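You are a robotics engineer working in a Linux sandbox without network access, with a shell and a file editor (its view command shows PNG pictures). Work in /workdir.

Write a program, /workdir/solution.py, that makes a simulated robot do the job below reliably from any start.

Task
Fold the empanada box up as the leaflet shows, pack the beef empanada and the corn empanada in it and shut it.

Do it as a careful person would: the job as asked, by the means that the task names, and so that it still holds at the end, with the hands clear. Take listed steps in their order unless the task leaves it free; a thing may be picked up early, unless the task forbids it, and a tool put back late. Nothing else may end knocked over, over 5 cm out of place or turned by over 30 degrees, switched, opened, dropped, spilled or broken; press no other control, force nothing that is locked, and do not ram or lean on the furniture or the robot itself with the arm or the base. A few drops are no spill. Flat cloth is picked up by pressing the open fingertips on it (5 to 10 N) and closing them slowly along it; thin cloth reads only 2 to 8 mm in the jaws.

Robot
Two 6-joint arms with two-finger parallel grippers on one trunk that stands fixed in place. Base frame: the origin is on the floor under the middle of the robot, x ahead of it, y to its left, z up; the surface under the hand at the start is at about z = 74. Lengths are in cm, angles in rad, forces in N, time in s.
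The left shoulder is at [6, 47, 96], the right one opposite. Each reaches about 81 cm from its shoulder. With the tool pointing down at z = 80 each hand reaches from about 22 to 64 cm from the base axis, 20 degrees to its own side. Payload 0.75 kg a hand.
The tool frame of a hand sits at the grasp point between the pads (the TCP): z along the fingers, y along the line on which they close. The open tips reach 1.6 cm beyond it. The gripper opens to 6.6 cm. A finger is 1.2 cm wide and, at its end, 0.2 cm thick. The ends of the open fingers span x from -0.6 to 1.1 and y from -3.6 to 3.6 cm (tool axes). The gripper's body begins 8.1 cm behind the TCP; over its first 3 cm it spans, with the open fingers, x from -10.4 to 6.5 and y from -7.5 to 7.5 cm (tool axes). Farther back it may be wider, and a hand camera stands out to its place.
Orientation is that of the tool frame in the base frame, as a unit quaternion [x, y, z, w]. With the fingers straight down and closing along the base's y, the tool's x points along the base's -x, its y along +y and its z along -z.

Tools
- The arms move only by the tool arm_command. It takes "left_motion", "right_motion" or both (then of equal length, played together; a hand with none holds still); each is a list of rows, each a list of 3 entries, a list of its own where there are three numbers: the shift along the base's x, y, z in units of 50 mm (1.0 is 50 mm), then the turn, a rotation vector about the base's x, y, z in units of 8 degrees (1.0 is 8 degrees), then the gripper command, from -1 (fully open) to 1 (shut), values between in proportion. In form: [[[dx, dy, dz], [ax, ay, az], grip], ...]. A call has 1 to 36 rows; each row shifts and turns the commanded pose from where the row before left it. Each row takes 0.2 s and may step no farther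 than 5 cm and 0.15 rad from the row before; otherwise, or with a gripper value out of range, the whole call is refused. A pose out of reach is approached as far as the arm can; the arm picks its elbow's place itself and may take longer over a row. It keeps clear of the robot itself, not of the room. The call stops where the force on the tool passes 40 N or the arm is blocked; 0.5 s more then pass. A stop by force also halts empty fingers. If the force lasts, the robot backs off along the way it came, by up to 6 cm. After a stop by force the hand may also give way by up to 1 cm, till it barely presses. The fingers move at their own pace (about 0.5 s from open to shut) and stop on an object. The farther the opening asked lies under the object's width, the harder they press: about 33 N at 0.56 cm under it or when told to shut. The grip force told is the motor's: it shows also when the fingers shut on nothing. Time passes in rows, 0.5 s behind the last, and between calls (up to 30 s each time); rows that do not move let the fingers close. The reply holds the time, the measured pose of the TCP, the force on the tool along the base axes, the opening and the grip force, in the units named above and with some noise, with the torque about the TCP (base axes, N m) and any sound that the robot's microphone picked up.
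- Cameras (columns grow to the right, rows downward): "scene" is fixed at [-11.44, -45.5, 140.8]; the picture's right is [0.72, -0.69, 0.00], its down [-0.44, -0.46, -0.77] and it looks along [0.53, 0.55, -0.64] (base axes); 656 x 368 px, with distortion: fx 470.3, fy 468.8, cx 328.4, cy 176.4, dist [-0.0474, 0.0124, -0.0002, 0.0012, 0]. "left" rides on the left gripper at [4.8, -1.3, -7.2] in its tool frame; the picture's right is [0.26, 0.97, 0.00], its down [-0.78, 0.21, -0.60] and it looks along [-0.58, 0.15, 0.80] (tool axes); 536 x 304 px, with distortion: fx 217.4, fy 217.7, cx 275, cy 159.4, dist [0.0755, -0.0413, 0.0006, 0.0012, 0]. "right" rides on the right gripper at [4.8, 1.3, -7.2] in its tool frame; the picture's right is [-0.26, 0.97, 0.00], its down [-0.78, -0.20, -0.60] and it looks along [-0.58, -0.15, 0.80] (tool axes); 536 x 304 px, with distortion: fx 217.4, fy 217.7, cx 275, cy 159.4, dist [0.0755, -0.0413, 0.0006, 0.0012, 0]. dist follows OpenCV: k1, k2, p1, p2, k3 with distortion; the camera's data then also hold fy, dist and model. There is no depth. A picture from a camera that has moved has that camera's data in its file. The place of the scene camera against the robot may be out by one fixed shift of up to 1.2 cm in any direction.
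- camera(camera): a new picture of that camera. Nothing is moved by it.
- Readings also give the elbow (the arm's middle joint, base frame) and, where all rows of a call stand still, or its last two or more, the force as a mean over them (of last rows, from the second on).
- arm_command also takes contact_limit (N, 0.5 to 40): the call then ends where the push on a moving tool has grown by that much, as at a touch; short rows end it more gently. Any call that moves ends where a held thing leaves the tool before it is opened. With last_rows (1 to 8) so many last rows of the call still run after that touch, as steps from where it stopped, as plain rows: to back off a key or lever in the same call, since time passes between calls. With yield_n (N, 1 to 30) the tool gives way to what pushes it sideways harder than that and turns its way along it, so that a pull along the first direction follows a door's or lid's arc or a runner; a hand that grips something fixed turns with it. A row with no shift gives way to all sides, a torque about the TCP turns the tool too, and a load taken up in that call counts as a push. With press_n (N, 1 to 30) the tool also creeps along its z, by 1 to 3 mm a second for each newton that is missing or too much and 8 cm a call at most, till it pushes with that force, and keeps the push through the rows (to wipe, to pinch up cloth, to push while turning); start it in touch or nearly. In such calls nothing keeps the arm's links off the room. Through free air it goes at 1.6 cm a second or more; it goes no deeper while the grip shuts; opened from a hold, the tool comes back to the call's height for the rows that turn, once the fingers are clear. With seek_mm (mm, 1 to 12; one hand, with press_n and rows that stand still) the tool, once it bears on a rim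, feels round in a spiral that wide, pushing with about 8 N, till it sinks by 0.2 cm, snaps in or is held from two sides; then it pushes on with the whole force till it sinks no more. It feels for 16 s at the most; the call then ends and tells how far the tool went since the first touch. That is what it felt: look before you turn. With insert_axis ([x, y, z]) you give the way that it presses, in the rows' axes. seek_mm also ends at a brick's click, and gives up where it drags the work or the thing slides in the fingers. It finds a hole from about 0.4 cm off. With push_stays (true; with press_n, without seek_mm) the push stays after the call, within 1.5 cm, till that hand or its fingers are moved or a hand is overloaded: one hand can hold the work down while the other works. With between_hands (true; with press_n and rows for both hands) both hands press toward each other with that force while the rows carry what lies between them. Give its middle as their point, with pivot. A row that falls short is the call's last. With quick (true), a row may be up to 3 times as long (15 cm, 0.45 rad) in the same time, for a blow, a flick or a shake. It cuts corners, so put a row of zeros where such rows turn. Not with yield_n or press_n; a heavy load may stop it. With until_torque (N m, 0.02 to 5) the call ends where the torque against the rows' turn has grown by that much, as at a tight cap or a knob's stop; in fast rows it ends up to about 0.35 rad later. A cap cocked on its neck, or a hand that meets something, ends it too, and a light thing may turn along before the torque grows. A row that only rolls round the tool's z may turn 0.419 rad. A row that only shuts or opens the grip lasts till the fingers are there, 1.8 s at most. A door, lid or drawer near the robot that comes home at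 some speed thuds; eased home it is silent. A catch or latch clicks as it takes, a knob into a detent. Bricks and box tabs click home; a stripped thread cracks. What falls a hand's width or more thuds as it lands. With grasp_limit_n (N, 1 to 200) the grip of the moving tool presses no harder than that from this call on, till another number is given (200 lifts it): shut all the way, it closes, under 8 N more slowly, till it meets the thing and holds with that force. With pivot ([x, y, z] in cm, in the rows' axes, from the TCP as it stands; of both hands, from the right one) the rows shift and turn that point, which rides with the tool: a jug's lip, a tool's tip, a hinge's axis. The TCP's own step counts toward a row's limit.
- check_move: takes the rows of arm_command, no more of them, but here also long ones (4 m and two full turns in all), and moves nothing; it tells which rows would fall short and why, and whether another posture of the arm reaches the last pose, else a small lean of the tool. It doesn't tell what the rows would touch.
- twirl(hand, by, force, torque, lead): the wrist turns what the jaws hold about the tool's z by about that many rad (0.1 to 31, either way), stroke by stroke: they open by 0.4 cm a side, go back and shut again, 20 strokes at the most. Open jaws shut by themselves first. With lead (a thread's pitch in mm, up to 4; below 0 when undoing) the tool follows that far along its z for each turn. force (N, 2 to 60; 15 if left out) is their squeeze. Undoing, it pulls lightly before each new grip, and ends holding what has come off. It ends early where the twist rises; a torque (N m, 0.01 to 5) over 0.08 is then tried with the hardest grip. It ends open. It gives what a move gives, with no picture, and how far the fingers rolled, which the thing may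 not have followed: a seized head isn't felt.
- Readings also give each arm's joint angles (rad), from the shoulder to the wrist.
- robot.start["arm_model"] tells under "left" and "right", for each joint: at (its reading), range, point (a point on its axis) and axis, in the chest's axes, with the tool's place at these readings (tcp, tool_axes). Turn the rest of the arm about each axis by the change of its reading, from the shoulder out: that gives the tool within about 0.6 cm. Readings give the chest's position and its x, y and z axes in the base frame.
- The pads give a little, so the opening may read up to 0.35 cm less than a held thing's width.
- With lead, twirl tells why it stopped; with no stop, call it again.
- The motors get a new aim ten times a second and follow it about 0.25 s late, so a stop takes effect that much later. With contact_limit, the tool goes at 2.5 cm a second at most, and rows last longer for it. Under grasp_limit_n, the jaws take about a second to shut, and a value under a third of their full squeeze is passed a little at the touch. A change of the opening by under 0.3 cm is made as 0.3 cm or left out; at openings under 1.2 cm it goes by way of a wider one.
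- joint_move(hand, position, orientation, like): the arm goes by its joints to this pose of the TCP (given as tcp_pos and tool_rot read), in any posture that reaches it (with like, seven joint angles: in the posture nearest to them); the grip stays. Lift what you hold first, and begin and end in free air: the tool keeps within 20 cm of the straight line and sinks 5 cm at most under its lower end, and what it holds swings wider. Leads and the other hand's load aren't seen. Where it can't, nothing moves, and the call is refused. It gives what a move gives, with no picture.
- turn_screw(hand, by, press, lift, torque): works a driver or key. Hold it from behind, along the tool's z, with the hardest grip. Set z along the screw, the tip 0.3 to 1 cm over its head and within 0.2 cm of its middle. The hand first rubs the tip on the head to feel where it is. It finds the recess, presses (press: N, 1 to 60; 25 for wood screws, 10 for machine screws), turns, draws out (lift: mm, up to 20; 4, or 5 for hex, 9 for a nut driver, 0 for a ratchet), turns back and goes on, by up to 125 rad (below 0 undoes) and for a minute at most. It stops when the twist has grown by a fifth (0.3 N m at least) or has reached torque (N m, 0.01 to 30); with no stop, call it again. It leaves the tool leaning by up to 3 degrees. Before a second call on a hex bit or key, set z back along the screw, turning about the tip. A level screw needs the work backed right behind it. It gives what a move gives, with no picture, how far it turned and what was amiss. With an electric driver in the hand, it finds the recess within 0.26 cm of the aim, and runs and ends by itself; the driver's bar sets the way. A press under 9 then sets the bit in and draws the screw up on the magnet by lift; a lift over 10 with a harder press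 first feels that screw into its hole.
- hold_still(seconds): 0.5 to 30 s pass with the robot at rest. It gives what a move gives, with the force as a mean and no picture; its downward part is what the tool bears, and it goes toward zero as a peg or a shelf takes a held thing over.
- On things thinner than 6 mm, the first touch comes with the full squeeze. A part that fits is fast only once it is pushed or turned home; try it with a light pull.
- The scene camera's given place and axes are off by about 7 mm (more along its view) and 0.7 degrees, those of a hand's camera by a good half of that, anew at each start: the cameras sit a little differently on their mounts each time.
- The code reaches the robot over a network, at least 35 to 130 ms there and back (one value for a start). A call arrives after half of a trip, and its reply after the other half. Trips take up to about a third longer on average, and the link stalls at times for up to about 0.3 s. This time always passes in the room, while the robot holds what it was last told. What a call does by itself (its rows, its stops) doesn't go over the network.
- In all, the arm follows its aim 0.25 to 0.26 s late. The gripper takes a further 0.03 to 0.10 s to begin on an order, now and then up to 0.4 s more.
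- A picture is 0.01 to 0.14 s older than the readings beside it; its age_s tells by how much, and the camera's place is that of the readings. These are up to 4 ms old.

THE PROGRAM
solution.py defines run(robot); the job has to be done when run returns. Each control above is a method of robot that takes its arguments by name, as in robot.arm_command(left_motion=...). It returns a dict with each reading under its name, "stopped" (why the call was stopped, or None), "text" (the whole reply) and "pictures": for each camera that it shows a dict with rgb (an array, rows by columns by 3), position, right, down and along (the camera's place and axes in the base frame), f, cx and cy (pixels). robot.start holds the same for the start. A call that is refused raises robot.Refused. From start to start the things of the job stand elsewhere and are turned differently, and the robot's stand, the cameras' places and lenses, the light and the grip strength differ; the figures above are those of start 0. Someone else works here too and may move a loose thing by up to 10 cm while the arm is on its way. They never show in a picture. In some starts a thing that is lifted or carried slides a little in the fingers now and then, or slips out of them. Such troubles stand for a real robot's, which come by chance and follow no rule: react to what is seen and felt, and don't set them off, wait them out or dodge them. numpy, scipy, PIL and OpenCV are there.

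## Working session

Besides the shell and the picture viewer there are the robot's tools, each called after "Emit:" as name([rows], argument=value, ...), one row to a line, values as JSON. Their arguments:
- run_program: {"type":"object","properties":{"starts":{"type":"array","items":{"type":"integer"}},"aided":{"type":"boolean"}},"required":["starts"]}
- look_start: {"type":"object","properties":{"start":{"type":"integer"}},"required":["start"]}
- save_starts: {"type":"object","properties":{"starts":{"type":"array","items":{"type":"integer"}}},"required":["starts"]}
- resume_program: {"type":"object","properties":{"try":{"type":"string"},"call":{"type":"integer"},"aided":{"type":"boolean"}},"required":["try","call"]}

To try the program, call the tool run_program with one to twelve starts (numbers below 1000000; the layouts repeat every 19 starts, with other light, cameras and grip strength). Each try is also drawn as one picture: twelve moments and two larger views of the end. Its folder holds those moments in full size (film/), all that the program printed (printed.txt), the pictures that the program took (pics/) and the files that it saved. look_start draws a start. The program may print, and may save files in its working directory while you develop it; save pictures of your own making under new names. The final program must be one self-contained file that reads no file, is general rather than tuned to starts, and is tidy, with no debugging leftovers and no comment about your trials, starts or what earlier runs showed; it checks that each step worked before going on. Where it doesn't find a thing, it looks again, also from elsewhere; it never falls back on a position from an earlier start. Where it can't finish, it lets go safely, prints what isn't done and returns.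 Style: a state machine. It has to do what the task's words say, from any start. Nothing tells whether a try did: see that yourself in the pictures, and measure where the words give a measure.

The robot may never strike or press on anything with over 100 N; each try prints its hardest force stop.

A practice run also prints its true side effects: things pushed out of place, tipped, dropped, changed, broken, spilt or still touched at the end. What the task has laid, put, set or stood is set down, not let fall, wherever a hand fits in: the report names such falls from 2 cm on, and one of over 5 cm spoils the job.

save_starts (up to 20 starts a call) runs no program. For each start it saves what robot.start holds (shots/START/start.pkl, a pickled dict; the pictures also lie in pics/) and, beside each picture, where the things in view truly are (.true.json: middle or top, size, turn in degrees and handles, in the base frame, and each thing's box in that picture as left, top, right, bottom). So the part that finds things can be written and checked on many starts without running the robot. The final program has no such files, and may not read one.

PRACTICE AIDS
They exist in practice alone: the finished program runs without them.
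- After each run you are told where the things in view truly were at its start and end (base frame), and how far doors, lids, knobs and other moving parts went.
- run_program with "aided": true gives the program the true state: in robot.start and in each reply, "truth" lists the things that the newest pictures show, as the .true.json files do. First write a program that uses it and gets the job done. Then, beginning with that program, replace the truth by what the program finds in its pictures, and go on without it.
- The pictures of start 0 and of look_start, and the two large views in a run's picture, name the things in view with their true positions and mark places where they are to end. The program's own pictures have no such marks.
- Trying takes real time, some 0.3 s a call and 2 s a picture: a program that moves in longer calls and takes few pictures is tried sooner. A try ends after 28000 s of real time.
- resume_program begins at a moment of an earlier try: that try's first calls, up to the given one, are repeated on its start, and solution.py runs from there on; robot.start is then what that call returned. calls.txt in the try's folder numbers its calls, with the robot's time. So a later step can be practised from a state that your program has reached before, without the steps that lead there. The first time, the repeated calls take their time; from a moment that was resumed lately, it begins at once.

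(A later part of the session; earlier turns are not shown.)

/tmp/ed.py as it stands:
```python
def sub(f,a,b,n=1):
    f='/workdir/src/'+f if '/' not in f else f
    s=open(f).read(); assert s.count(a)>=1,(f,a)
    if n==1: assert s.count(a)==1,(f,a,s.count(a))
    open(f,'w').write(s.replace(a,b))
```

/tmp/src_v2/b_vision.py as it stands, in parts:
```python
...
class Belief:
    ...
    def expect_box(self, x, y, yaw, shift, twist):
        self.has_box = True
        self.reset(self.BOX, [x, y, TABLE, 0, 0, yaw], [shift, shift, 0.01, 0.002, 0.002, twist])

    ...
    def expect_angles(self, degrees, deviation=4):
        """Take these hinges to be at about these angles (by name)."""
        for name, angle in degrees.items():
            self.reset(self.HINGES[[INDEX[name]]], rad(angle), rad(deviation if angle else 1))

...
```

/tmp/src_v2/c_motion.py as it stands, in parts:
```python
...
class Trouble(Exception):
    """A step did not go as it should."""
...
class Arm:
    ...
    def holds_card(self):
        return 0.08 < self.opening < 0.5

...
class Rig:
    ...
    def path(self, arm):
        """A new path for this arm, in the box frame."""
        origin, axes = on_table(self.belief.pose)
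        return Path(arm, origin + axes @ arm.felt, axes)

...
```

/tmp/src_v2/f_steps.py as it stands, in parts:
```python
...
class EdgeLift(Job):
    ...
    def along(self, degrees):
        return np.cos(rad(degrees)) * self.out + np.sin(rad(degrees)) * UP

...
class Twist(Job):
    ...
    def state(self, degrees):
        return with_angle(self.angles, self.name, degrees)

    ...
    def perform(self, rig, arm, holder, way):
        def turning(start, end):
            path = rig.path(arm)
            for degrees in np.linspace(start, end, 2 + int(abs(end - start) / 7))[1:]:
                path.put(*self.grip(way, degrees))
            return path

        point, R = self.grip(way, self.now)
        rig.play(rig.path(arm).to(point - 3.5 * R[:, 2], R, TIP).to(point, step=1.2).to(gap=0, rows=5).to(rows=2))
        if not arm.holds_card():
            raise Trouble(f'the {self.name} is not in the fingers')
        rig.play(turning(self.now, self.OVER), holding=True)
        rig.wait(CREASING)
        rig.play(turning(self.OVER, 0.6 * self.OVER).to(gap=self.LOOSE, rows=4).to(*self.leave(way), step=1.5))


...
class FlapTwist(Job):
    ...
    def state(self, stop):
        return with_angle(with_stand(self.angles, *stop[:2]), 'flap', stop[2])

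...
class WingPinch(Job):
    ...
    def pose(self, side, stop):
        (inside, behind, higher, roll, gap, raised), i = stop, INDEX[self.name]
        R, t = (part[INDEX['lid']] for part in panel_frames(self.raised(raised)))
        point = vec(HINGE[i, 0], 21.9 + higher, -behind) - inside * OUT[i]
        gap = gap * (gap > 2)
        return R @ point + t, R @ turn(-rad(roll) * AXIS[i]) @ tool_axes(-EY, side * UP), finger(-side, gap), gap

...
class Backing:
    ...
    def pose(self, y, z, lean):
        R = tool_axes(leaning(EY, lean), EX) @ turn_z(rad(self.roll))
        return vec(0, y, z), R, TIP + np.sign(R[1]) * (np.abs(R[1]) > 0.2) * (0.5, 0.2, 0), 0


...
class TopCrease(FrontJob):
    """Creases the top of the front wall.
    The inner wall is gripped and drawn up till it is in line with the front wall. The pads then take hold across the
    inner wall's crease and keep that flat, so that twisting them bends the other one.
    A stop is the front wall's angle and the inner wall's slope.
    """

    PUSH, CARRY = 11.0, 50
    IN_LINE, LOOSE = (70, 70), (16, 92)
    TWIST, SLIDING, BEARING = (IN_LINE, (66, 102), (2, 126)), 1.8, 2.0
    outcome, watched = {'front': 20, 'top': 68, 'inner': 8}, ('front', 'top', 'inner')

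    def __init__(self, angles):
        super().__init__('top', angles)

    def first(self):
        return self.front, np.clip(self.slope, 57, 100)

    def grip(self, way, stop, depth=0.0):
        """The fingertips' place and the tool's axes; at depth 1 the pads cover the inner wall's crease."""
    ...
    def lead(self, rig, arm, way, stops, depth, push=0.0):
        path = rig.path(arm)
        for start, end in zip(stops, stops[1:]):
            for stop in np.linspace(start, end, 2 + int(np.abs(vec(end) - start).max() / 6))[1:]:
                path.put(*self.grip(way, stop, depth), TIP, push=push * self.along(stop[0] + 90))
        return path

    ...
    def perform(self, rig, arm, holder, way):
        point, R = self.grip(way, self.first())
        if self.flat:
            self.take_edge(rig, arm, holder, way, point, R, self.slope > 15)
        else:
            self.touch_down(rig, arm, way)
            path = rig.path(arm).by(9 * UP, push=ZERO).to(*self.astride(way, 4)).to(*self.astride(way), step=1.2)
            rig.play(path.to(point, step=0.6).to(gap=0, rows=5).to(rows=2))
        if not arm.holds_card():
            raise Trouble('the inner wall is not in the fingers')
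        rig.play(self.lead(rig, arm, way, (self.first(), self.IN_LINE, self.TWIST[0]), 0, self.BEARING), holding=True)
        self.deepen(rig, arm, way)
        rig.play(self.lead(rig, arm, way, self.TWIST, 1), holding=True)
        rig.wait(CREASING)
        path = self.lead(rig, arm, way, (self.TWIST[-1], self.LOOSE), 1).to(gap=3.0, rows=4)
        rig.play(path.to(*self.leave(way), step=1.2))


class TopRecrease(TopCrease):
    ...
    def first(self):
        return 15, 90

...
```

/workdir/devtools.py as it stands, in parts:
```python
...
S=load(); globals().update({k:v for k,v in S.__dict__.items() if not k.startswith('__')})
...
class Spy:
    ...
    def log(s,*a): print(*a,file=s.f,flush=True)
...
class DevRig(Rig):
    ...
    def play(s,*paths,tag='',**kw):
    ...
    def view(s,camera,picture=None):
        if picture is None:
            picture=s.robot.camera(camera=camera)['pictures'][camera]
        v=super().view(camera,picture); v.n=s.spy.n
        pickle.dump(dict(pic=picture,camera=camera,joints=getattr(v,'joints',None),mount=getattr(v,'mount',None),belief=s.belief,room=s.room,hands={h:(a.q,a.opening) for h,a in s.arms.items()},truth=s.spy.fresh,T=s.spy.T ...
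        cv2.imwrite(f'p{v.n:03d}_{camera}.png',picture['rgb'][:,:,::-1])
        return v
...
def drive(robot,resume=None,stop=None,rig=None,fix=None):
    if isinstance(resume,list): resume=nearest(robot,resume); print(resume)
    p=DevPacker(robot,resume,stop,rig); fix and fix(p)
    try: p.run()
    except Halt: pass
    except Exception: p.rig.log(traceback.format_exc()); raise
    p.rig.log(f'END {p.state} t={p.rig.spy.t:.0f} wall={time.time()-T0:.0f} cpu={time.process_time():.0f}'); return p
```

```bash
cd /workdir; grep -v " fit " runs/083_start34/log.txt | cut -c1-190 | tail -24; sed -n 1,132p src/e_plan.py
```

```text
248 INSPECT err[-0.3, -0.4],0.2  | 30.7,22.1,179  cpu3
JOB TopRecrease top 0.60 left (0, 0, 1, 38) hold ([0.0, 5.0], 40) at [30.4, 21.7],179 cpu0
251 CHECK_BOX err[-0.5, -0.2],0.5  | 30.7,22.1,179 W-=0.5 cpu0
   holder 252 F [2.3, 5.2, 9.3] |F| 10.9 push [0.0, 0.0, -6.5] miss [0.16, 0.0, 0.08] q [1.1543, 1.02, 1.0742, 0.3162, 0.3647, 1.2433]
252 take_hold |r e[0.16,0,0.08] 0.4 F[2,5,9] | 30.8,22.2,179 
   holder 253 F [-4.6, -9.8, 19.2] |F| 22.1 push [2.3, 5.2, -18.0] miss [0.2, 0.05, 0.04] q [1.153, 1.0243, 1.0592, 0.3136, 0.3909, 1.2455]
253 take_hold |r e[0.2,0.05,0.04] 1.3 F[-5,-10,19] | 30.7,22.1,179 
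   holder 254 F [-0.6, -1.1, 24.2] |F| 24.2 push [-2.4, -4.6, -24.8] miss [0.21, 0.03, 0.02] q [1.1521, 1.024, 1.0626, 0.327, 0.3851, 1.2332]
254 take_hold |r e[0.21,0.03,0.02] 1.1 F[-1,-1,24] | 30.7,22.1,179 
   holder 255 F [0.1, -1.9, 24.2] |F| 24.3 push [-2.4, -4.6, -24.8] miss [0.2, 0.03, 0.02] q [1.1519, 1.0242, 1.0623, 0.3271, 0.3853, 1.2329]
256 CHECK_BOX err[-0.4, -0.0],0.3  | 30.7,22.1,179  cpu0
   holder 257 F [-0.5, -2.6, 22.7] |F| 22.9 push [-2.3, -4.6, -24.8] miss [0.19, 0.04, 0.02] q [1.1516, 1.0235, 1.0647, 0.3315, 0.3821, 1.2284]
257 touch_down |l e[-0.05,-0.28,-0.02] 0.4 F[4,-3,8] | 30.7,22.1,179 
   holder 258 F [-1.0, -2.5, 22.9] |F| 23.1 push [-2.3, -4.6, -24.8] miss [0.2, 0.03, 0.02] q [1.1527, 1.0233, 1.065, 0.3237, 0.3805, 1.2377]
258 perform |l e[-0.08,0.43,-0.07] 0.3 F[3,-0,1] o0.2/23 | 30.7,22.1,179 F=15 T=62 I=11
   holder 259 F [-0.6, -4.4, 21.7] |F| 22.2 push [-2.3, -4.6, -24.8] miss [0.21, -0.02, 0.09] q [1.1529, 1.0229, 1.0642, 0.3267, 0.3803, 1.2334]
259 perform |l e[0.04,0.31,0.02] 0.4 F[-3,4,-1] o0.2/23 | 30.7,22.2,179 z0.2 t2 F=31 T=35 I=3.5 B=1.8 S+=75 S-=76
   holder 260 F [-1.3, -3.5, 22.9] |F| 23.2 push [-2.3, -4.6, -24.8] miss [0.22, -0.02, 0.09] q [1.153, 1.0228, 1.0645, 0.3265, 0.38, 1.2336]
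260 still |l e[0.07,0.23,-0.07] 0.4 F[-2,4,-2] o0.2/24 | 30.7,22.2,179 z0.2 t2 F=30 I=3.6 B=1.7
   holder 261 F [-1.0, -2.8, 23.2] |F| 23.4 push [-2.3, -4.6, -24.8] miss [0.22, -0.02, 0.08] q [1.153, 1.023, 1.0644, 0.3267, 0.3799, 1.2335]
261 still |l e[0.08,0.24,-0.07] 0.4 F[-2,5,-3] o0.2/23 | 30.7,22.2,179 z0.2 t2 
   holder 262 F [0.9, -0.6, 25.2] |F| 25.2 push [-2.3, -4.6, -24.8] miss [0.2, 0.02, 0.02] q [1.1525, 1.0237, 1.0642, 0.3254, 0.3811, 1.2341]
262 deepen |l e[-0.11,-0.24,-0.1] 0.3 F[1,-5,3] o0.23/22 | 30.7,22.1,179 F=32 T=41 I=0 B=0
END front t=802 wall=63 cpu=4


# ---------------------------------------------------------------- choosing where the hands go
# Scores are 0 at the limit of what can be done and 1 where it is comfortable.

OTHER = {'left': 'right', 'right': 'left'}
HOLD_FORCE = 26.0


def on_table(pose):
    """Origin and axes of a box at pose (x, y, yaw)."""
    return vec(pose[0], pose[1], TABLE), turn_z(pose[2])


def tool_keys(stops):
    """Tool poses and gaps from stops that each give a point, the tool's axes, its pivot at that point, and the gap."""
    return [(point - R @ pivot, R, gap) for point, R, pivot, gap in stops]


class Poses:
    """Tool poses in the box frame; the last axis runs over the moments of one stroke."""

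    def __init__(self, strokes):
        self.p, self.R, self.gap = (vec([[key[k] for key in keys] for keys in strokes]) for k in range(3))
        self.balls = hand_balls(self.p, self.R, self.gap)
        self.above_table = (self.balls[..., 2] - RADII)[..., BODY].min((1, 2))

    def comfort(self, rig, hand, pose, spare=0.0, among=slice(None)):
        """How well an arm reaches each stroke and keeps clear of the room, with the box at `pose`."""
        origin, axes = on_table(pose)
        q = rig.belief.joints(hand, origin + self.p[among] @ axes.T, axes @ self.R[among], sag=False)
        score = np.minimum((joint_margin(q).min(-1) - 0.02 - spare) / 0.12, self.above_table[among] / 1.5)
        score[(np.abs(np.diff(q, axis=1)) > np.pi).any((1, 2))] = -1
        near = score > 0
        gaps = rig.room.clearance(origin + self.balls[among][near] @ axes.T) - RADII
        score[near] = np.minimum(score[near], (gaps.min((1, 2)) - 0.5) / 2.5)
        return score


class Hold:
    """Fingertips pressed on a spot of the box."""

    force, entry = HOLD_FORCE, 3 * UP

    def __init__(self, spot, R, lean, gap):
        self.spot, self.R, self.lean, self.gap = spot, R, lean, gap
        self.pivot = TIP - 0.5 * EX * np.sign(np.round(R[2, 0], 2))
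        self.keys = tool_keys([(spot, R, self.pivot, gap)])


def clear_of(holds, standing):
    balls = Poses([hold.keys for hold in holds]).balls[:, 0]
    free = (cKDTree(standing).query(balls)[0] - RADII).min(1) > 0.7
    return [hold for hold, ok in zip(holds, free) if ok]


def holds_on(panels, standing):
    """Ways to press both open fingertips on these flat panels, clear of the standing ones."""
    outlines = [OUTLINE[INDEX[name]] for name in panels]
    spots = vec([(x, y, 2 * HALF) for x in np.arange(-9.9, 10, 3.3) for y in np.arange(-15.3, 26, 2.9)])
    holds = []
    for heading in rad(np.arange(0, 360, 30)):
        toward = turn_z(heading) @ EX
        across = np.cross(toward, UP)
        rim = spots[:, None, :2] + vec([a * 4.2 * across + b * 0.9 * toward for a in (1, -1) for b in (1, -1)])[:, :2]
        inside = (np.min([beyond_outline(outline, rim) for outline in outlines], 0) < 0).all(1)
        for lean in (-18, 5, 20, 31, 40):
            R = tool_axes(leaning(toward, lean), -across)
            holds += [Hold(spot, R, lean, OPEN) for spot in spots[inside]]
    return clear_of(holds, standing)


def holds_from_behind(standing):
    """Ways to press the shut fingertips on the floor, reaching in between the back ears."""
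    return clear_of([Hold(vec(x, y, 2 * HALF), tool_axes(leaning(turn_z(rad(skew)) @ -EY, lean), closing), lean, 0)
                     for x in (-2, 0, 2) for y in (2, 3.5, 5) for skew in range(-45, 46, 15) for lean in (20, 31, 40)
                     for closing in (turn_z(rad(skew)) @ EX, turn_z(rad(skew)) @ -EX, UP, -UP)], standing)


class Job:
    """A step done by one hand while the other presses the box on the table.

    A subclass gives `ways` to do it, their `keys` (tool poses) and `load` (the twist on the holding hand), and the
    `outcome`: the angles at which it leaves hinges, of which the `watched` ones are to be looked at afterwards.
    """

    home, outcome, watched, close_looks = vec(39, 25, np.pi), {}, (), True

    def prepare(self, holds):
        self.holds = holds
        self.work = Poses([self.keys(way) for way in self.ways])
        self.hold = Poses([hold.keys for hold in holds])
        gaps = apart(self.hold.balls[:, -1], RADII, self.work.balls.reshape(len(self.ways), -1, 3),
                     np.tile(RADII, self.work.p.shape[1])).T
        spots = vec([hold.spot for hold in holds])
        twist = vec([self.load(way, spots) for way in self.ways])
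        self.together = np.minimum((gaps - 1.0) / 3.0, (125 - twist) / 70)
        self.merit = (vec([self.like(way) for way in self.ways])[:, None] - twist / 500
                      - vec([abs(hold.lean) for hold in holds]) / 400)

    def like(self, way):
        return 0.0

    def liking(self, rig, hand):
        """The merit of each way with each hold, less for those that have gone wrong before."""
        liking = self.merit
        for _, way, hold in (stance for stance in rig.setbacks[type(self), self.name] if stance[0] == hand):
            liking = liking - 0.2 * np.add.outer(vec([other == way for other in self.ways]),
                                                 vec([norm(other.spot - hold.spot) < 1 for other in self.holds]))
        return liking

    def stance(self, rig, pose, least=0.0):
        """The best (score, working hand, way, hold) with the box at `pose`; None if all score under `least`."""
        best = None
        for hand in SIGN:
            work = self.work.comfort(rig, hand, pose)
            for name, arm, way, spot in rig.dead_ends:
                if (name, arm) == (self.name, hand) and way in self.ways and norm((pose - spot) * [1, 1, 15]) < 2.5:
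                    work[self.ways.index(way)] = 0
            ways = np.flatnonzero(work > least)
            holds = np.flatnonzero((self.together[ways] > least).any(0))
            if len(holds) == 0:
                continue
            hold = self.hold.comfort(rig, OTHER[hand], pose, 0.06, holds)
            score = np.minimum(np.minimum(work[ways, None], hold), self.together[np.ix_(ways, holds)])
            liked = np.where(score > least, np.minimum(score, 1) + self.liking(rig, hand)[np.ix_(ways, holds)], -np.inf)
            i, j = np.unravel_index(liked.argmax(), liked.shape)
            if score[i, j] > least and (best is None or liked[i, j] > best[0]):
                best = (liked[i, j], min(score[i, j], 1), hand, self.ways[ways[i]], self.holds[holds[j]])
        return best and best[1:]

    def take_hold(self, rig, holder, hold):
```

```bash
cd /workdir; python3 - <<'E'
import sys
sys.path.insert(0,'/tmp')
from ed import sub
sub('f_steps.py',"""        rig.play(self.lead(rig, arm, way, (self.first(), self.IN_LINE, self.TWIST[0]), 0, self.BEARING), holding=True)
""","""        path = self.lead(rig, arm, way, (self.first(), self.IN_LINE, self.TWIST[0]), 0, self.BEARING)
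        rig.play(path.by(-0.4 * self.along(self.TWIST[0][1]), rows=2), holding=True)  # the pull may have lifted the box
""")
E
awk 'length>120{print FILENAME": "FNR": "length}' src/*.py
cat > solution.py <<'E'
import sys; sys.path.insert(0,'/workdir')
from devtools import *
def run(robot):
    def fix(p):
        g=p.rig; g.view('scene'); g.log('START',g.spy.state())
        x,y,a=g.spy.pose(); g.belief.expect_box(x-0.4,y-0.2,a,0.8,0.04)
        p.doubtful=['front','top','inner']; p.other_shape=S.TopCrease.outcome
    drive(robot,resume=('080_start34',242),fix=fix,stop=lambda s:'top' in s.started or s.troubles['front']>=2)
E
```

```text
(no output)
```

Emit:
resume_program(try="079_start34", call=234, aided=true)

```text
start 34: the program ran to its end; ended at 910 s after 50 calls; force stops 0; side effects: none; picture: runs/084_start34/film.png
truly, at the start (base frame, cm): empanada box middle [38.0, 11.0, 74.1], turned -9.0 degrees; beef empanada middle [51.8, -19.4, 76.1], turned -90.0 degrees; empanada box inside top [38.0, 11.1, 74.3], turned -9.0 degrees; corn empanada middle [41.9, -18.2, 76.1], turned -105.0 degrees; serving board middle [46.9, -18.8, 74.4], turned -97.0 degrees; empanada box left side middle [27.7, 12.7, 74.1], turned to 0.0 degrees (shut 90.0, open 0.0); empanada box front wall middle [36.4, 1.2, 74.1], turned to -0.0 degrees (shut 90.0, open 0.0); empanada box left front ear middle [26.1, 2.6, 74.1], turned to -0.0 degrees (shut 90.0, open 0.0); empanada box back wall middle [39.6, 20.8, 74.1], turned to -0.0 degrees (shut 90.0, open 0.0); empanada box wall top middle [36.0, -1.4, 74.1], turned to -0.0 degrees (shut 90.0, open 0.0); empanada box left back ear middle [29.3, 22.4, 74.1], turned to 0.0 degrees (shut 90.0,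 open 0.0); empanada box right side middle [48.3, 9.3, 74.1], turned to 0.0 degrees (shut 90.0, open 0.0); empanada box inner wall middle [35.5, -3.9, 74.1], turned to 0.0 degrees (shut 90.0, open 0.0); empanada box right front ear middle [46.6, -0.8, 74.1], turned to -0.0 degrees (shut 90.0, open 0.0); empanada box right back ear middle [49.8, 19.0, 74.1], turned to 0.0 degrees (shut 90.0, open 0.0); empanada box lid middle [41.1, 30.0, 74.1], turned to 0.0 degrees (shut 90.0, open 0.0)
truly, at the end (base frame, cm): empanada box middle [30.7, 22.3, 74.2], turned 180.0 degrees; beef empanada middle [51.8, -19.4, 76.1], turned -90.0 degrees; empanada box inside top [30.7, 22.2, 74.3], turned 180.0 degrees; corn empanada middle [41.9, -18.2, 76.1], turned -105.0 degrees; empanada box inner wall middle [30.7, 34.8, 78.1], turned to 1.4 degrees (shut 90.0, open 0.0); empanada box right front ear middle [24.5, 30.6, 77.1], turned to 72.4 degrees (shut 90.0, open 0.0); empanada box wall top middle [30.7, 34.4, 75.6], turned to 66.8 degrees (shut 90.0, open 0.0); empanada box left front ear middle [36.7, 30.5, 77.0], turned to 72.4 degrees (shut 90.0, open 0.0); empanada box front wall middle [30.7, 32.2, 74.7], turned to 13.8 degrees (shut 90.0, open 0.0); empanada box right side middle [21.9, 22.4, 76.3], turned to 73.4 degrees (shut 90.0, open 0.0); empanada box left side middle [39.3, 22.3, 76.4], turned to 76.9 degrees (shut 90.0, open 0.0); empanada box right back ear middle [24.3, 15.0, 77.0], turned to 89.8 degrees (shut 90.0, open 0.0); empanada box left back ear middle [36.8, 15.0, 76.9], turned to 89.6 degrees (shut 90.0, open 0.0); empanada box back wall middle [30.6, 12.4, 74.2], turned to 0.0 degrees (shut 90.0, open 0.0); serving board middle [46.9, -18.8,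 74.4], turned -97.0 degrees; empanada box lid middle [30.6, 3.0, 74.2], turned to -0.0 degrees (shut 90.0, open 0.0)
truly, parts that move: empanada box left side turns from 90 (shut) to 0 (open) degrees: 0 at the start, 0 to 82.6 on the way, 76.9 at the end; empanada box front wall turns from 90 (shut) to 0 (open) degrees: -0 at the start, -0 to 49.7 on the way, 13.8 at the end; empanada box left front ear turns from 90 (shut) to 0 (open) degrees: -0 at the start, -0 to 75.3 on the way, 72.4 at the end; empanada box back wall turns from 90 (shut) to 0 (open) degrees: -0 at the start, -0 to 2.2 on the way, 0 at the end; empanada box wall top turns from 90 (shut) to 0 (open) degrees: -0 at the start, -0 to 113.5 on the way, 66.8 at the end; empanada box left back ear turns from 90 (shut) to 0 (open) degrees: 0 at the start, 0 to 90.2 on the way, 89.6 at the end; empanada box right side turns from 90 (shut) to 0 (open) degrees: 0 at the start, 0 to 79.3 on the way, 73.4 at the end; empanada box inner wall turns from 90 (shut) to 0 (open) degrees: 0 at the start, -9.2 to 10 on the way, 1.4 at the end
front: the top of the wall is not in the fingers
```

```bash
cd /workdir; grep -v "take_hold\|CHECK_BOX\|JUMP" runs/084_start34/log.txt | cut -c1-190; python3 - <<'E'
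import cv2,numpy as np,glob
fs=sorted(glob.glob('runs/084_start34/p2[4-7]*_left.png'))[:6]
ims=[]
for f in fs:
    im=cv2.imread(f); cv2.putText(im,f[-13:],(4,14),0,0.5,(0,255,255),1); ims.append(im)
while len(ims)<6: ims.append(0*ims[0])
cv2.imwrite('v/a.png',np.vstack([np.hstack(ims[i:i+3]) for i in (0,3)]))
E
```

```text
START 30.7,22.1,179 F=14 T=47 I=5.4 S+=79 S-=80 Ef+=72 Ef-=72 Eb+=90 Eb-=90
== 245 front t=758 wall=5 cpu=1
  247 fit l ok 132/154 d[0.15, -0.01],-0.5
  248 fit s ok 257/322 d[-0.04, -0.11],0.5
  247 fit l ok 121/155 d[0.16, -0.01],-0.5
  248 fit s ok 240/323 d[-0.03, -0.03],0.3
  250 fit l BAD 117/231 d[0.0, 0.0],0.0
250 INSPECT err[-0.3, -0.2],-0.2 F~22(14) T~-0(47) I~-0(5) | 30.7,22.1,179  cpu6
JOB TopCrease top 0.63 left (0, 0, 1, 38) hold ([0.0, 5.0], 40) at [30.4, 21.9],179 cpu0
  253 fit r ok 28/45 d[-0.19, 0.06],0.3
  258 fit l ok 38/63 d[0.11, -0.08],0.2
259 touch_down |l e[-0.14,-0.11,-0.03] 0.3 F[4,-2,12] | 30.7,22.0,179 
260 perform |l e[0.4,-0.08,-0.15] 0.5 F[-0,-2,2] o0.2/23 | 30.7,22.0,179 F=13 T=43 I=3.0
261 perform |l e[0.21,-0.82,0] 0.6 F[8,-17,17] o0.39/23 | 30.7,22.0,179 F=50 T=41 I=-9 S+=75 S-=75 Ef+=75 Ef-=75
262 deepen |l e[0.27,-0.55,-0.17] 0.6 F[1,-11,9] o1.91/24 | 30.8,21.9,179 F=23 T=95 I=2.0 Ef+=72 Ef-=72
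!! front: Trouble the top of the wall is not in the fingers @ front do run perform deepen
263 let_go |l e[0.07,0.12,-0.1] 0.4 F[0,-1,-3] o3.94/0 | 30.8,21.9,179 F=25 T=52 I=1.5
264 let_go |r e[-0.04,0.21,0.13] 0.6 F[2,6,-2] | 30.8,22.1,179 
== 266 front t=819 wall=80 cpu=7
  268 fit l ok 143/225 d[0.44, -0.26],-0.9
  269 fit s ok 250/320 d[-0.09, 0.08],0.3
  268 fit l ok 142/203 d[0.49, -0.3],-0.9
  269 fit s ok 258/322 d[-0.16, -0.09],0.3
  271 fit l BAD 57/114 d[0.0, 0.0],0.0
271 INSPECT err[-0.1, -0.7],-0.3 T~30(52) I~30(2) S+~80(75) S-~83(75) | 30.8,22.1,179  cpu6
JOB TopRecrease top 0.56 left (0, 0, 1, 38) hold ([-2.0, 5.0], 40) at [30.7, 21.4],179 cpu0
  274 fit r ok 35/42 d[-0.32, 0.38],0.7
  279 fit l ok 31/39 d[0.03, 0.08],-0.2
280 touch_down |l e[0,-0.16,-0.02] 0.3 F[3,-1,11] | 30.8,22.0,179 
281 perform |l e[-0.24,0.66,-0] 0.8 F[2,2,1] o0.2/23 | 30.8,22.0,179 T=59 I=6
282 perform |l e[0.09,0.24,-0.1] 0.2 F[-2,4,-2] o0.2/23 | 30.7,22.1,180 z0.2 t2 F=29 T=39 I=0.7 B=2.2 S+=73 S-=77
283 deepen |l e[-0.11,-0.13,-0.16] 0.2 F[3,-3,3] o0.23/23 | 30.7,22.1,180 F=34 T=40 I=-1.4 B=0
284 perform |l e[-0.14,-0.15,0.24] 0.2 F[2,-2,10] o0.27/23 | 30.7,22.1,180 F=2.8 T=112 I=10 Ef+=73 Ef-=73
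285 wait 30.7,22.1,180 F=2.2 T=114 Ef+=74 Ef-=74
286 perform |l e[0.04,0.01,-0.08] 0.4 F[1,1,-3] o3.04/0 | 30.7,22.1,180 F=14 T=67 I=1.4 Ef+=72 Ef-=72
288 run |r e[-0.1,-0.08,0.18] 0.4 F[-3,-8,-2] | 30.7,22.3,180 
  291 fit l ok 310/389 d[-0.0, 0.2],0.4
  292 fit s ok 248/316 d[-0.01, -0.04],0.0
292 INSPECT err[-0.3, -0.2],-0.4 S+~80(73) S-~83(77) | 30.7,22.3,180  cpu3
== 292 front t=910 wall=201 cpu=16
END front t=910 wall=201 cpu=16
```

View /workdir/v/a.png

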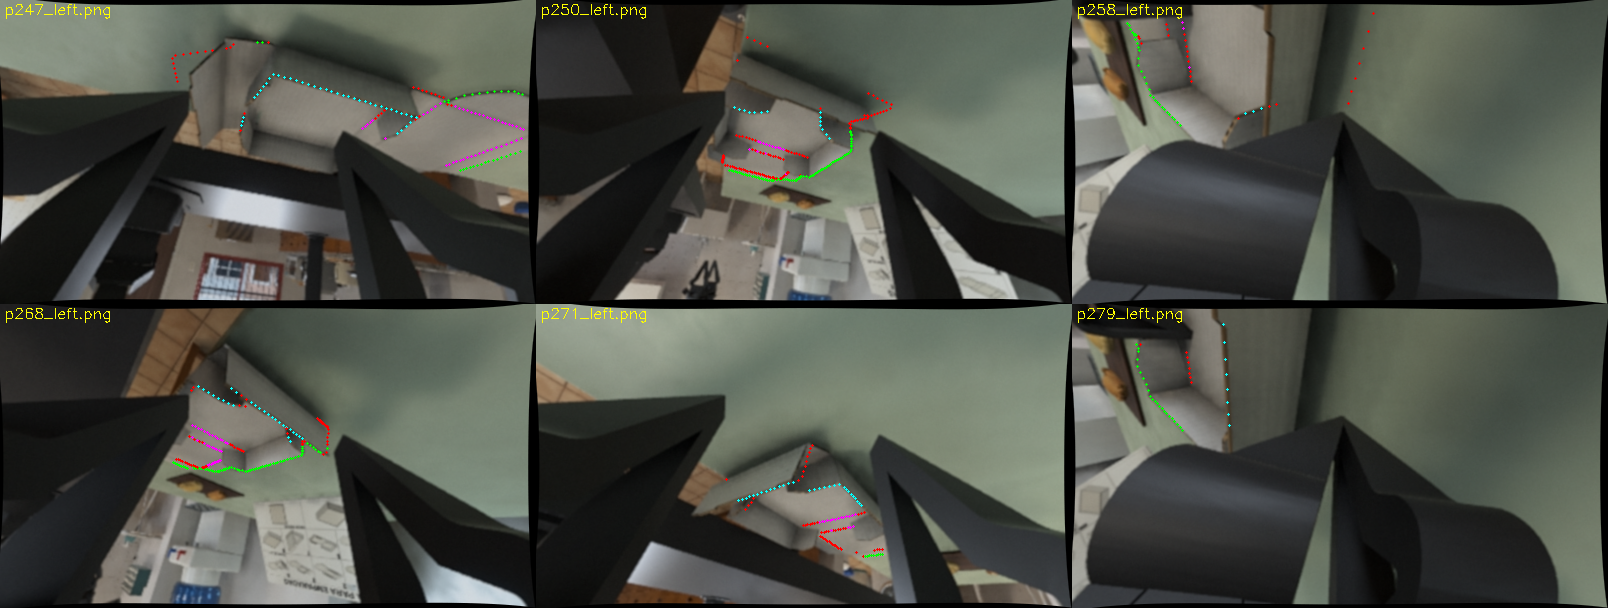

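```bash
cd /workdir; python3 - <<'E'
import sys
sys.path.insert(0,'/tmp')
from ed import sub
sub('f_steps.py',"""            if not arm.holds_card():
                raise Trouble('the top of the wall is not in the fingers')
""","""            if arm.opening > 0.5:
                rig.belief.expect_angles(self.KINKED)
            if not arm.holds_card():
                raise Trouble('the top of the wall is not in the fingers')
""")
sub('f_steps.py',"""    outcome, watched = {'front': 20, 'top': 68, 'inner': 8}, ('front', 'top', 'inner')
""","""    KINKED = {'front': 26, 'top': 50, 'inner': 2}  # the shape of a wall that keeps the jaws apart
    outcome, watched = {'front': 20, 'top': 68, 'inner': 8}, ('front', 'top', 'inner')
""")
E
grep "^==" runs/080_start53/log.txt | tail -5
```

```text
== 206 ears t=687 wall=779 cpu=33
== 206 front t=687 wall=779 cpu=33
== 238 front t=790 wall=910 cpu=41
== 267 front t=862 wall=996 cpu=43
== 267 lid t=862 wall=996 cpu=43
```

Emit:
resume_program(try="079_start34", call=234, aided=true)

```text
start 34: the program ran to its end; ended at 861 s after 33 calls; force stops 0; side effects: none; picture: runs/085_start34/film.png
truly, at the start (base frame, cm): empanada box middle [38.0, 11.0, 74.1], turned -9.0 degrees; beef empanada middle [51.8, -19.4, 76.1], turned -90.0 degrees; empanada box inside top [38.0, 11.1, 74.3], turned -9.0 degrees; corn empanada middle [41.9, -18.2, 76.1], turned -105.0 degrees; serving board middle [46.9, -18.8, 74.4], turned -97.0 degrees; empanada box left side middle [27.7, 12.7, 74.1], turned to 0.0 degrees (shut 90.0, open 0.0); empanada box front wall middle [36.4, 1.2, 74.1], turned to -0.0 degrees (shut 90.0, open 0.0); empanada box left front ear middle [26.1, 2.6, 74.1], turned to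 -0.0 degrees (shut 90.0, open 0.0); empanada box back wall middle [39.6, 20.8, 74.1], turned to -0.0 degrees (shut 90.0, open 0.0); empanada box wall top middle [36.0, -1.4, 74.1], turned to -0.0 degrees (shut 90.0, open 0.0); empanada box left back ear middle [29.3, 22.4, 74.1], turned to 0.0 degrees (shut 90.0, open 0.0); empanada box right side middle [48.3, 9.3, 74.1], turned to 0.0 degrees (shut 90.0, open 0.0); empanada box inner wall middle [35.5, -3.9, 74.1], turned to 0.0 degrees (shut 90.0, open 0.0); empanada box right front ear middle [46.6, -0.8, 74.1], turned to -0.0 degrees (shut 90.0, open 0.0); empanada box right back ear middle [49.8, 19.0, 74.1], turned to 0.0 degrees (shut 90.0, open 0.0); empanada box lid middle [41.1, 30.0, 74.1], turned to 0.0 degrees (shut 90.0, open 0.0)
truly, at the end (base frame, cm): empanada box middle [30.7, 22.3, 74.2], turned 179.0 degrees; beef empanada middle [51.8, -19.4, 76.1], turned -90.0 degrees; empanada box inside top [30.7, 22.2, 74.3], turned 179.0 degrees; corn empanada middle [41.9, -18.2, 76.1], turned -105.0 degrees; empanada box left front ear middle [36.8, 30.4, 77.0], turned to 72.4 degrees (shut 90.0, open 0.0); empanada box inner wall middle [30.9, 35.1, 77.6], turned to 5.1 degrees (shut 90.0, open 0.0); empanada box left side middle [39.4, 22.2, 76.4], turned to 76.8 degrees (shut 90.0, open 0.0); empanada box wall top middle [30.9, 34.5, 75.1], turned to 65.0 degrees (shut 90.0, open 0.0); empanada box front wall middle [30.8, 32.2, 74.5], turned to 8.2 degrees (shut 90.0, open 0.0); empanada box right front ear middle [24.8, 30.6, 77.0], turned to 72.4 degrees (shut 90.0, open 0.0); empanada box left back ear middle [36.8, 14.9, 76.9], turned to 89.6 degrees (shut 90.0, open 0.0); empanada box right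 side middle [22.0, 22.4, 76.4], turned to 76.2 degrees (shut 90.0, open 0.0); empanada box back wall middle [30.6, 12.4, 74.2], turned to 0.0 degrees (shut 90.0, open 0.0); empanada box right back ear middle [24.4, 15.1, 76.9], turned to 89.8 degrees (shut 90.0, open 0.0); empanada box left lid wing middle [39.9, 2.6, 74.2], turned to 0.5 degrees (shut 90.0, open 0.0); serving board middle [46.9, -18.8, 74.4], turned -97.0 degrees
truly, parts that move: empanada box left side turns from 90 (shut) to 0 (open) degrees: 0 at the start, 0 to 80.2 on the way, 76.8 at the end; empanada box front wall turns from 90 (shut) to 0 (open) degrees: -0 at the start, -0 to 27.3 on the way, 8.2 at the end; empanada box left front ear turns from 90 (shut) to 0 (open) degrees: -0 at the start, -0 to 73 on the way, 72.4 at the end; empanada box back wall turns from 90 (shut) to 0 (open) degrees: -0 at the start, -0 to 0.7 on the way, 0 at the end; empanada box wall top turns from 90 (shut) to 0 (open) degrees: -0 at the start, -0 to 110.3 on the way, 65 at the end; empanada box left back ear turns from 90 (shut) to 0 (open) degrees: 0 at the start, 0 to 89.6 on the way, 89.6 at the end; empanada box right side turns from 90 (shut) to 0 (open) degrees: 0 at the start, 0 to 79.3 on the way, 76.2 at the end; empanada box inner wall turns from 90 (shut) to 0 (open) degrees: 0 at the start, -0.2 to 15.8 on the way, 5.1 at the end
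```

```bash
cd /workdir; grep "INSPECT\|JOB\|deepen\|!!" runs/085_start34/log.txt | cut -c1-170
cat > solution.py <<'E'
import sys; sys.path.insert(0,'/workdir')
from devtools import *
def run(robot):
    def fix(p):
        g=p.rig; g.view('scene'); g.log('START',g.spy.state())
        x,y,a=g.spy.pose(); g.belief.expect_box(x-0.3,y-0.2,a,0.4,0.02)
        g.belief.expect_angles({'front':22,'top':0,'inner':0}); p.doubtful=None
    drive(robot,resume=('080_start34',242),fix=fix,stop=lambda s:s.state!='front' or s.troubles['front']>=3)
E
```

```text
250 INSPECT err[-0.4, -0.3],-0.1 F~22(14) T~23(47) I~21(5) | 30.7,22.1,179  cpu7
JOB TopRecrease top 0.60 left (0, 0, 1, 38) hold ([0.0, 5.0], 40) at [30.3, 21.8],179 cpu0
264 deepen |l e[-0.11,-0.14,-0.05] 0.3 F[2,-5,4] o0.2/23 | 30.5,22.0,180 T=46 I=0 B=0
275 INSPECT err[-0.4, -0.1],0.3 S+~80(76) S-~83(77) | 30.7,22.3,179  cpu7
```

Emit:
resume_program(try="079_start34", call=234, aided=true)

```text
start 34: the program ran to its end; ended at 1023 s after 102 calls; force stops 1, the hardest at 40 N; side effects: none; picture: runs/086_start34/film.png
truly, at the start (base frame, cm): empanada box middle [38.0, 11.0, 74.1], turned -9.0 degrees; beef empanada middle [51.8, -19.4, 76.1], turned -90.0 degrees; empanada box inside top [38.0, 11.1, 74.3], turned -9.0 degrees; corn empanada middle [41.9, -18.2, 76.1], turned -105.0 degrees; serving board middle [46.9, -18.8, 74.4], turned -97.0 degrees; empanada box left side middle [27.7, 12.7, 74.1], turned to 0.0 degrees (shut 90.0, open 0.0); empanada box front wall middle [36.4, 1.2, 74.1], turned to -0.0 degrees (shut 90.0, open 0.0); empanada box left front ear middle [26.1, 2.6, 74.1], turned to -0.0 degrees (shut 90.0, open 0.0); empanada box back wall middle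 [39.6, 20.8, 74.1], turned to -0.0 degrees (shut 90.0, open 0.0); empanada box wall top middle [36.0, -1.4, 74.1], turned to -0.0 degrees (shut 90.0, open 0.0); empanada box left back ear middle [29.3, 22.4, 74.1], turned to 0.0 degrees (shut 90.0, open 0.0); empanada box right side middle [48.3, 9.3, 74.1], turned to 0.0 degrees (shut 90.0, open 0.0); empanada box inner wall middle [35.5, -3.9, 74.1], turned to 0.0 degrees (shut 90.0, open 0.0); empanada box right front ear middle [46.6, -0.8, 74.1], turned to -0.0 degrees (shut 90.0, open 0.0); empanada box right back ear middle [49.8, 19.0, 74.1], turned to 0.0 degrees (shut 90.0, open 0.0); empanada box lid middle [41.1, 30.0, 74.1], turned to 0.0 degrees (shut 90.0, open 0.0)
truly, at the end (base frame, cm): empanada box middle [30.6, 22.0, 74.1], turned 180.0 degrees; beef empanada middle [51.8, -19.4, 76.1], turned -90.0 degrees; empanada box inside top [30.6, 21.8, 74.3], turned 180.0 degrees; corn empanada middle [41.9, -18.2, 76.1], turned -105.0 degrees; empanada box wall top middle [30.6, 29.4, 78.7], turned to 80.3 degrees (shut 90.0, open 0.0); empanada box right side middle [22.4, 22.1, 76.4], turned to 88.8 degrees (shut 90.0, open 0.0); empanada box inner wall middle [30.6, 29.0, 76.5], turned to 98.6 degrees (shut 90.0, open 0.0); empanada box front wall middle [30.7, 29.7, 76.4], turned to 89.4 degrees (shut 90.0, open 0.0); empanada box right back ear middle [24.9, 14.7, 76.4], turned to 89.7 degrees (shut 90.0, open 0.0); empanada box left side middle [38.8, 22.0, 76.4], turned to 89.1 degrees (shut 90.0, open 0.0); empanada box left back ear middle [36.2, 14.6, 76.4], turned to 89.6 degrees (shut 90.0, open 0.0); empanada box back wall middle [30.5, 12.1, 74.2], turned to 0.0 degrees (shut 90.0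, open 0.0); empanada box right lid wing middle [21.1, 2.4, 74.2], turned to 0.2 degrees (shut 90.0, open 0.0); empanada box lid middle [30.5, 2.7, 74.2], turned to -0.0 degrees (shut 90.0, open 0.0); serving board middle [46.9, -18.8, 74.4], turned -97.0 degrees; empanada box left lid wing middle [39.9, 2.3, 74.2], turned to 0.4 degrees (shut 90.0, open 0.0)
truly, parts that move: empanada box left side turns from 90 (shut) to 0 (open) degrees: 0 at the start, 0 to 90.1 on the way, 89.1 at the end; empanada box front wall turns from 90 (shut) to 0 (open) degrees: -0 at the start, -0 to 91.2 on the way, 89.4 at the end; empanada box left front ear turns from 90 (shut) to 0 (open) degrees: -0 at the start, -0 to 112.1 on the way, 89.6 at the end; empanada box back wall turns from 90 (shut) to 0 (open) degrees: -0 at the start, -0 to 2.8 on the way, 0 at the end; empanada box wall top turns from 90 (shut) to 0 (open) degrees: -0 at the start, -0 to 113.5 on the way, 80.3 at the end; empanada box left back ear turns from 90 (shut) to 0 (open) degrees: 0 at the start, 0 to 89.9 on the way, 89.6 at the end; empanada box right side turns from 90 (shut) to 0 (open) degrees: 0 at the start, 0 to 90.1 on the way, 88.8 at the end; empanada box inner wall turns from 90 (shut) to 0 (open) degrees: 0 at the start, -10.1 to 108.9 on the way, 98.6 at the end
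front: the top of the wall is not in the fingers
front: stopped in row 1 (right hand): the force on the tool passed its limit at 40 N (the readings are from after the stop); the commanded pose is now the measured one
```

```bash
cd /workdir; grep "INSPECT\|JOB\|deepen\|!!\|click\|END" runs/086_start34/log.txt | cut -c1-170
cat > solution.py <<'E'
import sys; sys.path.insert(0,'/workdir')
from devtools import *
def run(robot):
    drive(robot,resume=('080_start53',206),stop=lambda s:s.state not in ('ears','front') or s.troubles['front']>=3)
E
```

```text
JOB TopCrease top 0.64 left (0, 0, 1, 38) hold ([0.0, 5.0], 40) at [30.4, 21.9],179 cpu0
258 deepen |l e[0.06,-0.59,-0.21] 0.6 F[2,-10,8] o1.99/23 | 30.8,22.0,179 F=22 T=96 I=2.8 Ef+=72 Ef-=72
!! front: Trouble the top of the wall is not in the fingers @ front do run perform deepen
265 INSPECT err[-0.2, -0.3],-0.5 S+~80(74) S-~83(75) | 30.9,22.2,179  cpu3
JOB TopRecrease top 0.64 left (0, 0, 1, 38) hold ([0.0, 5.0], 40) at [30.7, 21.9],178 cpu0
277 deepen |l e[0,-0,-0] 0.0 F[2,-1,-0] o4.49/0 | 30.8,22.1,179  stopped in row 1 (right hand): the force on the tool passed its limit at 40 N (the readings are from afte
!! front: Trouble stopped in row 1 (right hand): the force on the tool passed its limit at 40 N (the readings are from after the stop); the commanded pose is now the meas
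288 INSPECT err[-0.1, -0.4],-0.3 F~23(27) T~49(41) S+~80(73) S-~83(74) | 30.7,22.0,179  cpu3
JOB TopRecrease top 0.54 left (0, 0, 1, 38) hold ([-2.0, 5.0], 40) at [30.6, 21.6],179 cpu6
300 deepen |l e[-0.17,-0.23,-0.02] 0.3 F[3,-5,5] o0.23/23 | 30.5,21.7,180 F=33 T=42 I=-3.1 B=0
301 deepen |l e[-0.17,-0.16,-0.02] 0.3 F[1,-5,4] o0.23/23 | 30.5,21.6,180 F=35 T=38 I=-1.0
310 INSPECT err[-0.2, -0.3],-0.4 S+~80(73) S-~83(76) | 30.5,22.0,180  cpu3
JOB FrontRoll front 0.61 left (0, 0, 1, 38) hold ([0.0, 5.0], 40) at [30.3, 21.7],180 cpu0
332 perform |l e[0.04,0.1,-0.07] 0.4 F[3,-3,3] o0.9/19 | 30.5,22.0,180 T=80 I=100 heard: click, click
344 INSPECT err[-0.3, -0.2],0.0  | 30.6,22.0,180  cpu1
END lid t=1022 wall=306 cpu=19
```

Emit:
resume_program(try="080_start53", call=206, aided=true)

```text
start 53: the program ran to its end; ended at 870 s after 64 calls; force stops 0; side effects: none; picture: runs/087_start53/film.png
truly, at the start (base frame, cm): empanada box middle [38.0, 11.0, 74.1], turned -9.0 degrees; beef empanada middle [51.8, -19.4, 76.1], turned -90.0 degrees; empanada box inside top [38.0, 11.1, 74.3], turned -9.0 degrees; corn empanada middle [41.9, -18.2, 76.1], turned -105.0 degrees; serving board middle [46.9, -18.8, 74.4], turned -97.0 degrees; empanada box left side middle [27.7, 12.7, 74.1], turned to 0.0 degrees (shut 90.0, open 0.0); empanada box left front ear middle [26.1, 2.6, 74.1], turned to -0.0 degrees (shut 90.0, open 0.0); empanada box front wall middle [36.4, 1.2, 74.1], turned to -0.0 degrees (shut 90.0, open 0.0); empanada box wall top middle [36.0, -1.4, 74.1], turned to -0.0 degrees (shut 90.0, open 0.0); empanada box inner wall middle [35.5, -3.9, 74.1], turned to 0.0 degrees (shut 90.0, open 0.0); empanada box left back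 ear middle [29.3, 22.4, 74.1], turned to 0.0 degrees (shut 90.0, open 0.0); empanada box back wall middle [39.6, 20.8, 74.1], turned to -0.0 degrees (shut 90.0, open 0.0); empanada box right side middle [48.3, 9.3, 74.1], turned to 0.0 degrees (shut 90.0, open 0.0); empanada box right front ear middle [46.6, -0.8, 74.1], turned to -0.0 degrees (shut 90.0, open 0.0); empanada box left lid wing middle [31.9, 31.9, 74.1], turned to 0.0 degrees (shut 90.0, open 0.0); empanada box right back ear middle [49.8, 19.0, 74.1], turned to 0.0 degrees (shut 90.0, open 0.0)
truly, at the end (base frame, cm): empanada box middle [30.1, 21.5, 74.1], turned -176.0 degrees; beef empanada middle [51.8, -19.4, 76.1], turned -90.0 degrees; empanada box inside top [30.1, 21.4, 74.3], turned -176.0 degrees; corn empanada middle [41.9, -18.2, 76.1], turned -105.0 degrees; empanada box wall top middle [29.6, 28.9, 78.7], turned to 80.4 degrees (shut 90.0, open 0.0); empanada box inner wall middle [29.6, 28.5, 76.5], turned to 98.6 degrees (shut 90.0, open 0.0); empanada box front wall middle [29.5, 29.2, 76.4], turned to 89.4 degrees (shut 90.0, open 0.0); empanada box right side middle [21.9, 21.0, 76.4], turned to 88.8 degrees (shut 90.0, open 0.0); empanada box left side middle [38.2, 22.1, 76.4], turned to 88.8 degrees (shut 90.0, open 0.0); empanada box right back ear middle [24.9, 13.8, 76.4], turned to 89.6 degrees (shut 90.0, open 0.0); empanada box left back ear middle [36.2, 14.6, 76.4], turned to 89.6 degrees (shut 90.0, open 0.0); empanada box back wall middle [30.7, 11.6, 74.1], turned to -0.0 degrees (shut 90.0, open 0.0); empanada box lid middle [31.4, 2.2, 74.1], turned to -0.0 degrees (shut 90.0, open 0.0); empanada box right lid wing middle [22.0, 1.3, 74.2], turned to 0.2 degrees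 (shut 90.0, open 0.0); empanada box left lid wing middle [40.8, 2.6, 74.2], turned to 0.4 degrees (shut 90.0, open 0.0); serving board middle [46.9, -18.8, 74.4], turned -97.0 degrees
truly, parts that move: empanada box left side turns from 90 (shut) to 0 (open) degrees: 0 at the start, 0 to 136.5 on the way, 88.8 at the end; empanada box left front ear turns from 90 (shut) to 0 (open) degrees: -0 at the start, -2.7 to 122.7 on the way, 89.6 at the end; empanada box front wall turns from 90 (shut) to 0 (open) degrees: -0 at the start, -0 to 90.5 on the way, 89.4 at the end; empanada box wall top turns from 90 (shut) to 0 (open) degrees: -0 at the start, -2.2 to 110.3 on the way, 80.4 at the end; empanada box inner wall turns from 90 (shut) to 0 (open) degrees: 0 at the start, 0 to 109 on the way, 98.6 at the end; empanada box left back ear turns from 90 (shut) to 0 (open) degrees: 0 at the start, -2.4 to 150 on the way, 89.6 at the end; empanada box back wall turns from 90 (shut) to 0 (open) degrees: -0 at the start, -1.9 to 0.3 on the way, -0 at the end; empanada box right side turns from 90 (shut) to 0 (open) degrees: 0 at the start, 0 to 136.1 on the way, 88.8 at the end
```

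```bash
cd /workdir; grep -v " fit \|take_hold\|CHECK_BOX\|JUMP\| roll " runs/087_start53/log.txt | cut -c1-170
```

```text
== 208 front t=688 wall=759 cpu=1
MOVE left grip [-8.2, -3.5, 1.8] to [29.5, 21.3],-176 in 7
211 move_box |l e[0.12,-0.11,0] 0.3 F[1,-0,6] o0.19/31 | 38.6,25.3,-176 S-=89
212 move_box |l e[-0.01,0.14,0.09] 0.4 F[2,-0,-2] o0.19/31 | 29.8,21.3,-176 S-=90
213 move_box |l e[-0.05,0.08,0.05] 0.3 F[-0,-0,-3] | 29.8,21.3,-176 S-=82
216 INSPECT err[-0.3, -0.1],-0.8  | 29.8,21.3,-176  cpu1
JOB TopCrease top 0.54 left (0, 0, 1, 22) hold ([0.0, 5.0], 40) at [29.5, 21.2],-177 cpu10
225 touch_down |l e[0.22,0.07,-0.01] 0.3 F[2,-2,11] | 29.7,21.2,-176 
226 lift_edge |l e[0.32,0.25,0.03] 0.9 F[3,-19,8] |r e[0.5,0.12,0.08] 1.6 F[-1,12,28] | 29.7,21.2,-176 
227 feel_on |l e[0.31,0.12,0.03] 0.9 F[3,-20,8] | 29.7,21.2,-176 
228 lift_edge |l e[0.32,0.43,0.07] 1.1 F[1,-9,2] | 29.7,21.2,-176 T=16 I=41
229 take_edge |l e[0.17,-0.02,0.04] 0.3 F[-1,1,2] |r e[0.5,0.13,0.05] 1.6 F[-2,1,24] | 29.7,21.2,-176 F=0.6 T=2.4 I=17
230 take_edge |l e[-0.21,0.2,0.14] 0.4 F[1,1,2] o0.19/32 | 29.7,21.2,-176 F=4.4 T=12 I=38
231 perform |l e[-0,-0.07,0.01] 0.0 F[2,-6,6] o0.19/30 | 29.6,21.2,-176 F=70 T=-1.1 I=2.1 S+=75 S-=75 Ef+=83 Ef-=83
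232 deepen |l e[0.02,-0.06,0.01] 0.3 F[2,-6,8] o0.23/31 | 29.6,21.2,-176 F=71 T=-2.2 I=5.3 S+=74
233 perform |l e[0.04,-0.23,0.23] 0.4 F[2,-4,5] o0.27/30 | 29.6,21.2,-176 F=1.8 T=106 I=23 Ef+=76 Ef-=76
234 wait 29.6,21.2,-176 F=0.8 T=110 I=20 Ef+=77 Ef-=77
235 perform |l e[0.04,0.08,-0.05] 0.2 F[1,-0,-2] o3.04/0 | 29.6,21.2,-176 F=11 T=65 I=12 Ef+=72 Ef-=73
237 run |r e[0.01,-0.15,0.14] 0.5 F[-4,-7,-4] | 29.8,21.5,-176 
241 INSPECT err[-0.3, 0.1],-0.6 I~7(12) S+~80(74) S-~82(75) | 29.8,21.5,-176  cpu3
== 241 front t=798 wall=916 cpu=14
JOB FrontRoll front 0.64 left (0, 0, 1, 38) hold ([0.0, 5.0], 40) at [29.5, 21.6],-177 cpu0
250 touch_down |l e[0,-0.02,-0.02] 0.4 F[5,-4,13] | 29.8,21.5,-176 
251 perform |l e[0.08,0.12,0.16] 0.5 F[2,-6,4] | 29.8,21.5,-176 F=78 T=57 S+=73 S-=74 Ef+=92 Ef-=92
259 perform |l e[-0.09,0.54,0.1] 1.1 F[2,0,2] o3.38/0 | 29.8,21.4,-176 T=97 I=50
260 perform |l e[-0.06,0.46,0.15] 0.9 F[-2,5,0] o0.84/31 | 29.9,21.4,-176 F=90 T=72 I=108 S+=88 S-=88
261 perform |l e[-0.09,0.48,0.14] 1.0 F[-2,5,-1] o0.87/30 | 29.9,21.4,-176 T=71 I=109
262 perform |l e[-0.07,0.44,0.08] 0.8 F[3,-2,4] o0.84/31 | 29.9,21.4,-176 T=80 I=100 S+=89 S-=89 heard: click, click
263 perform |l e[0.07,-0.05,-0.01] 0.1 F[-1,2,-3] o2.96/0 | 29.9,21.4,-176 F=89 I=99
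264 perform |l e[0.08,0.07,-0.11] 0.2 F[0,0,-2] | 29.9,21.4,-176 
266 run |r e[-0.45,0.17,0.1] 0.8 F[-4,-7,-4] | 30.1,21.5,-176 
270 INSPECT err[-0.4, -0.1],-0.4  | 30.1,21.5,-176  cpu1
== 270 front t=870 wall=1013 cpu=16
== 270 lid t=870 wall=1013 cpu=16
END lid t=870 wall=1013 cpu=16
```

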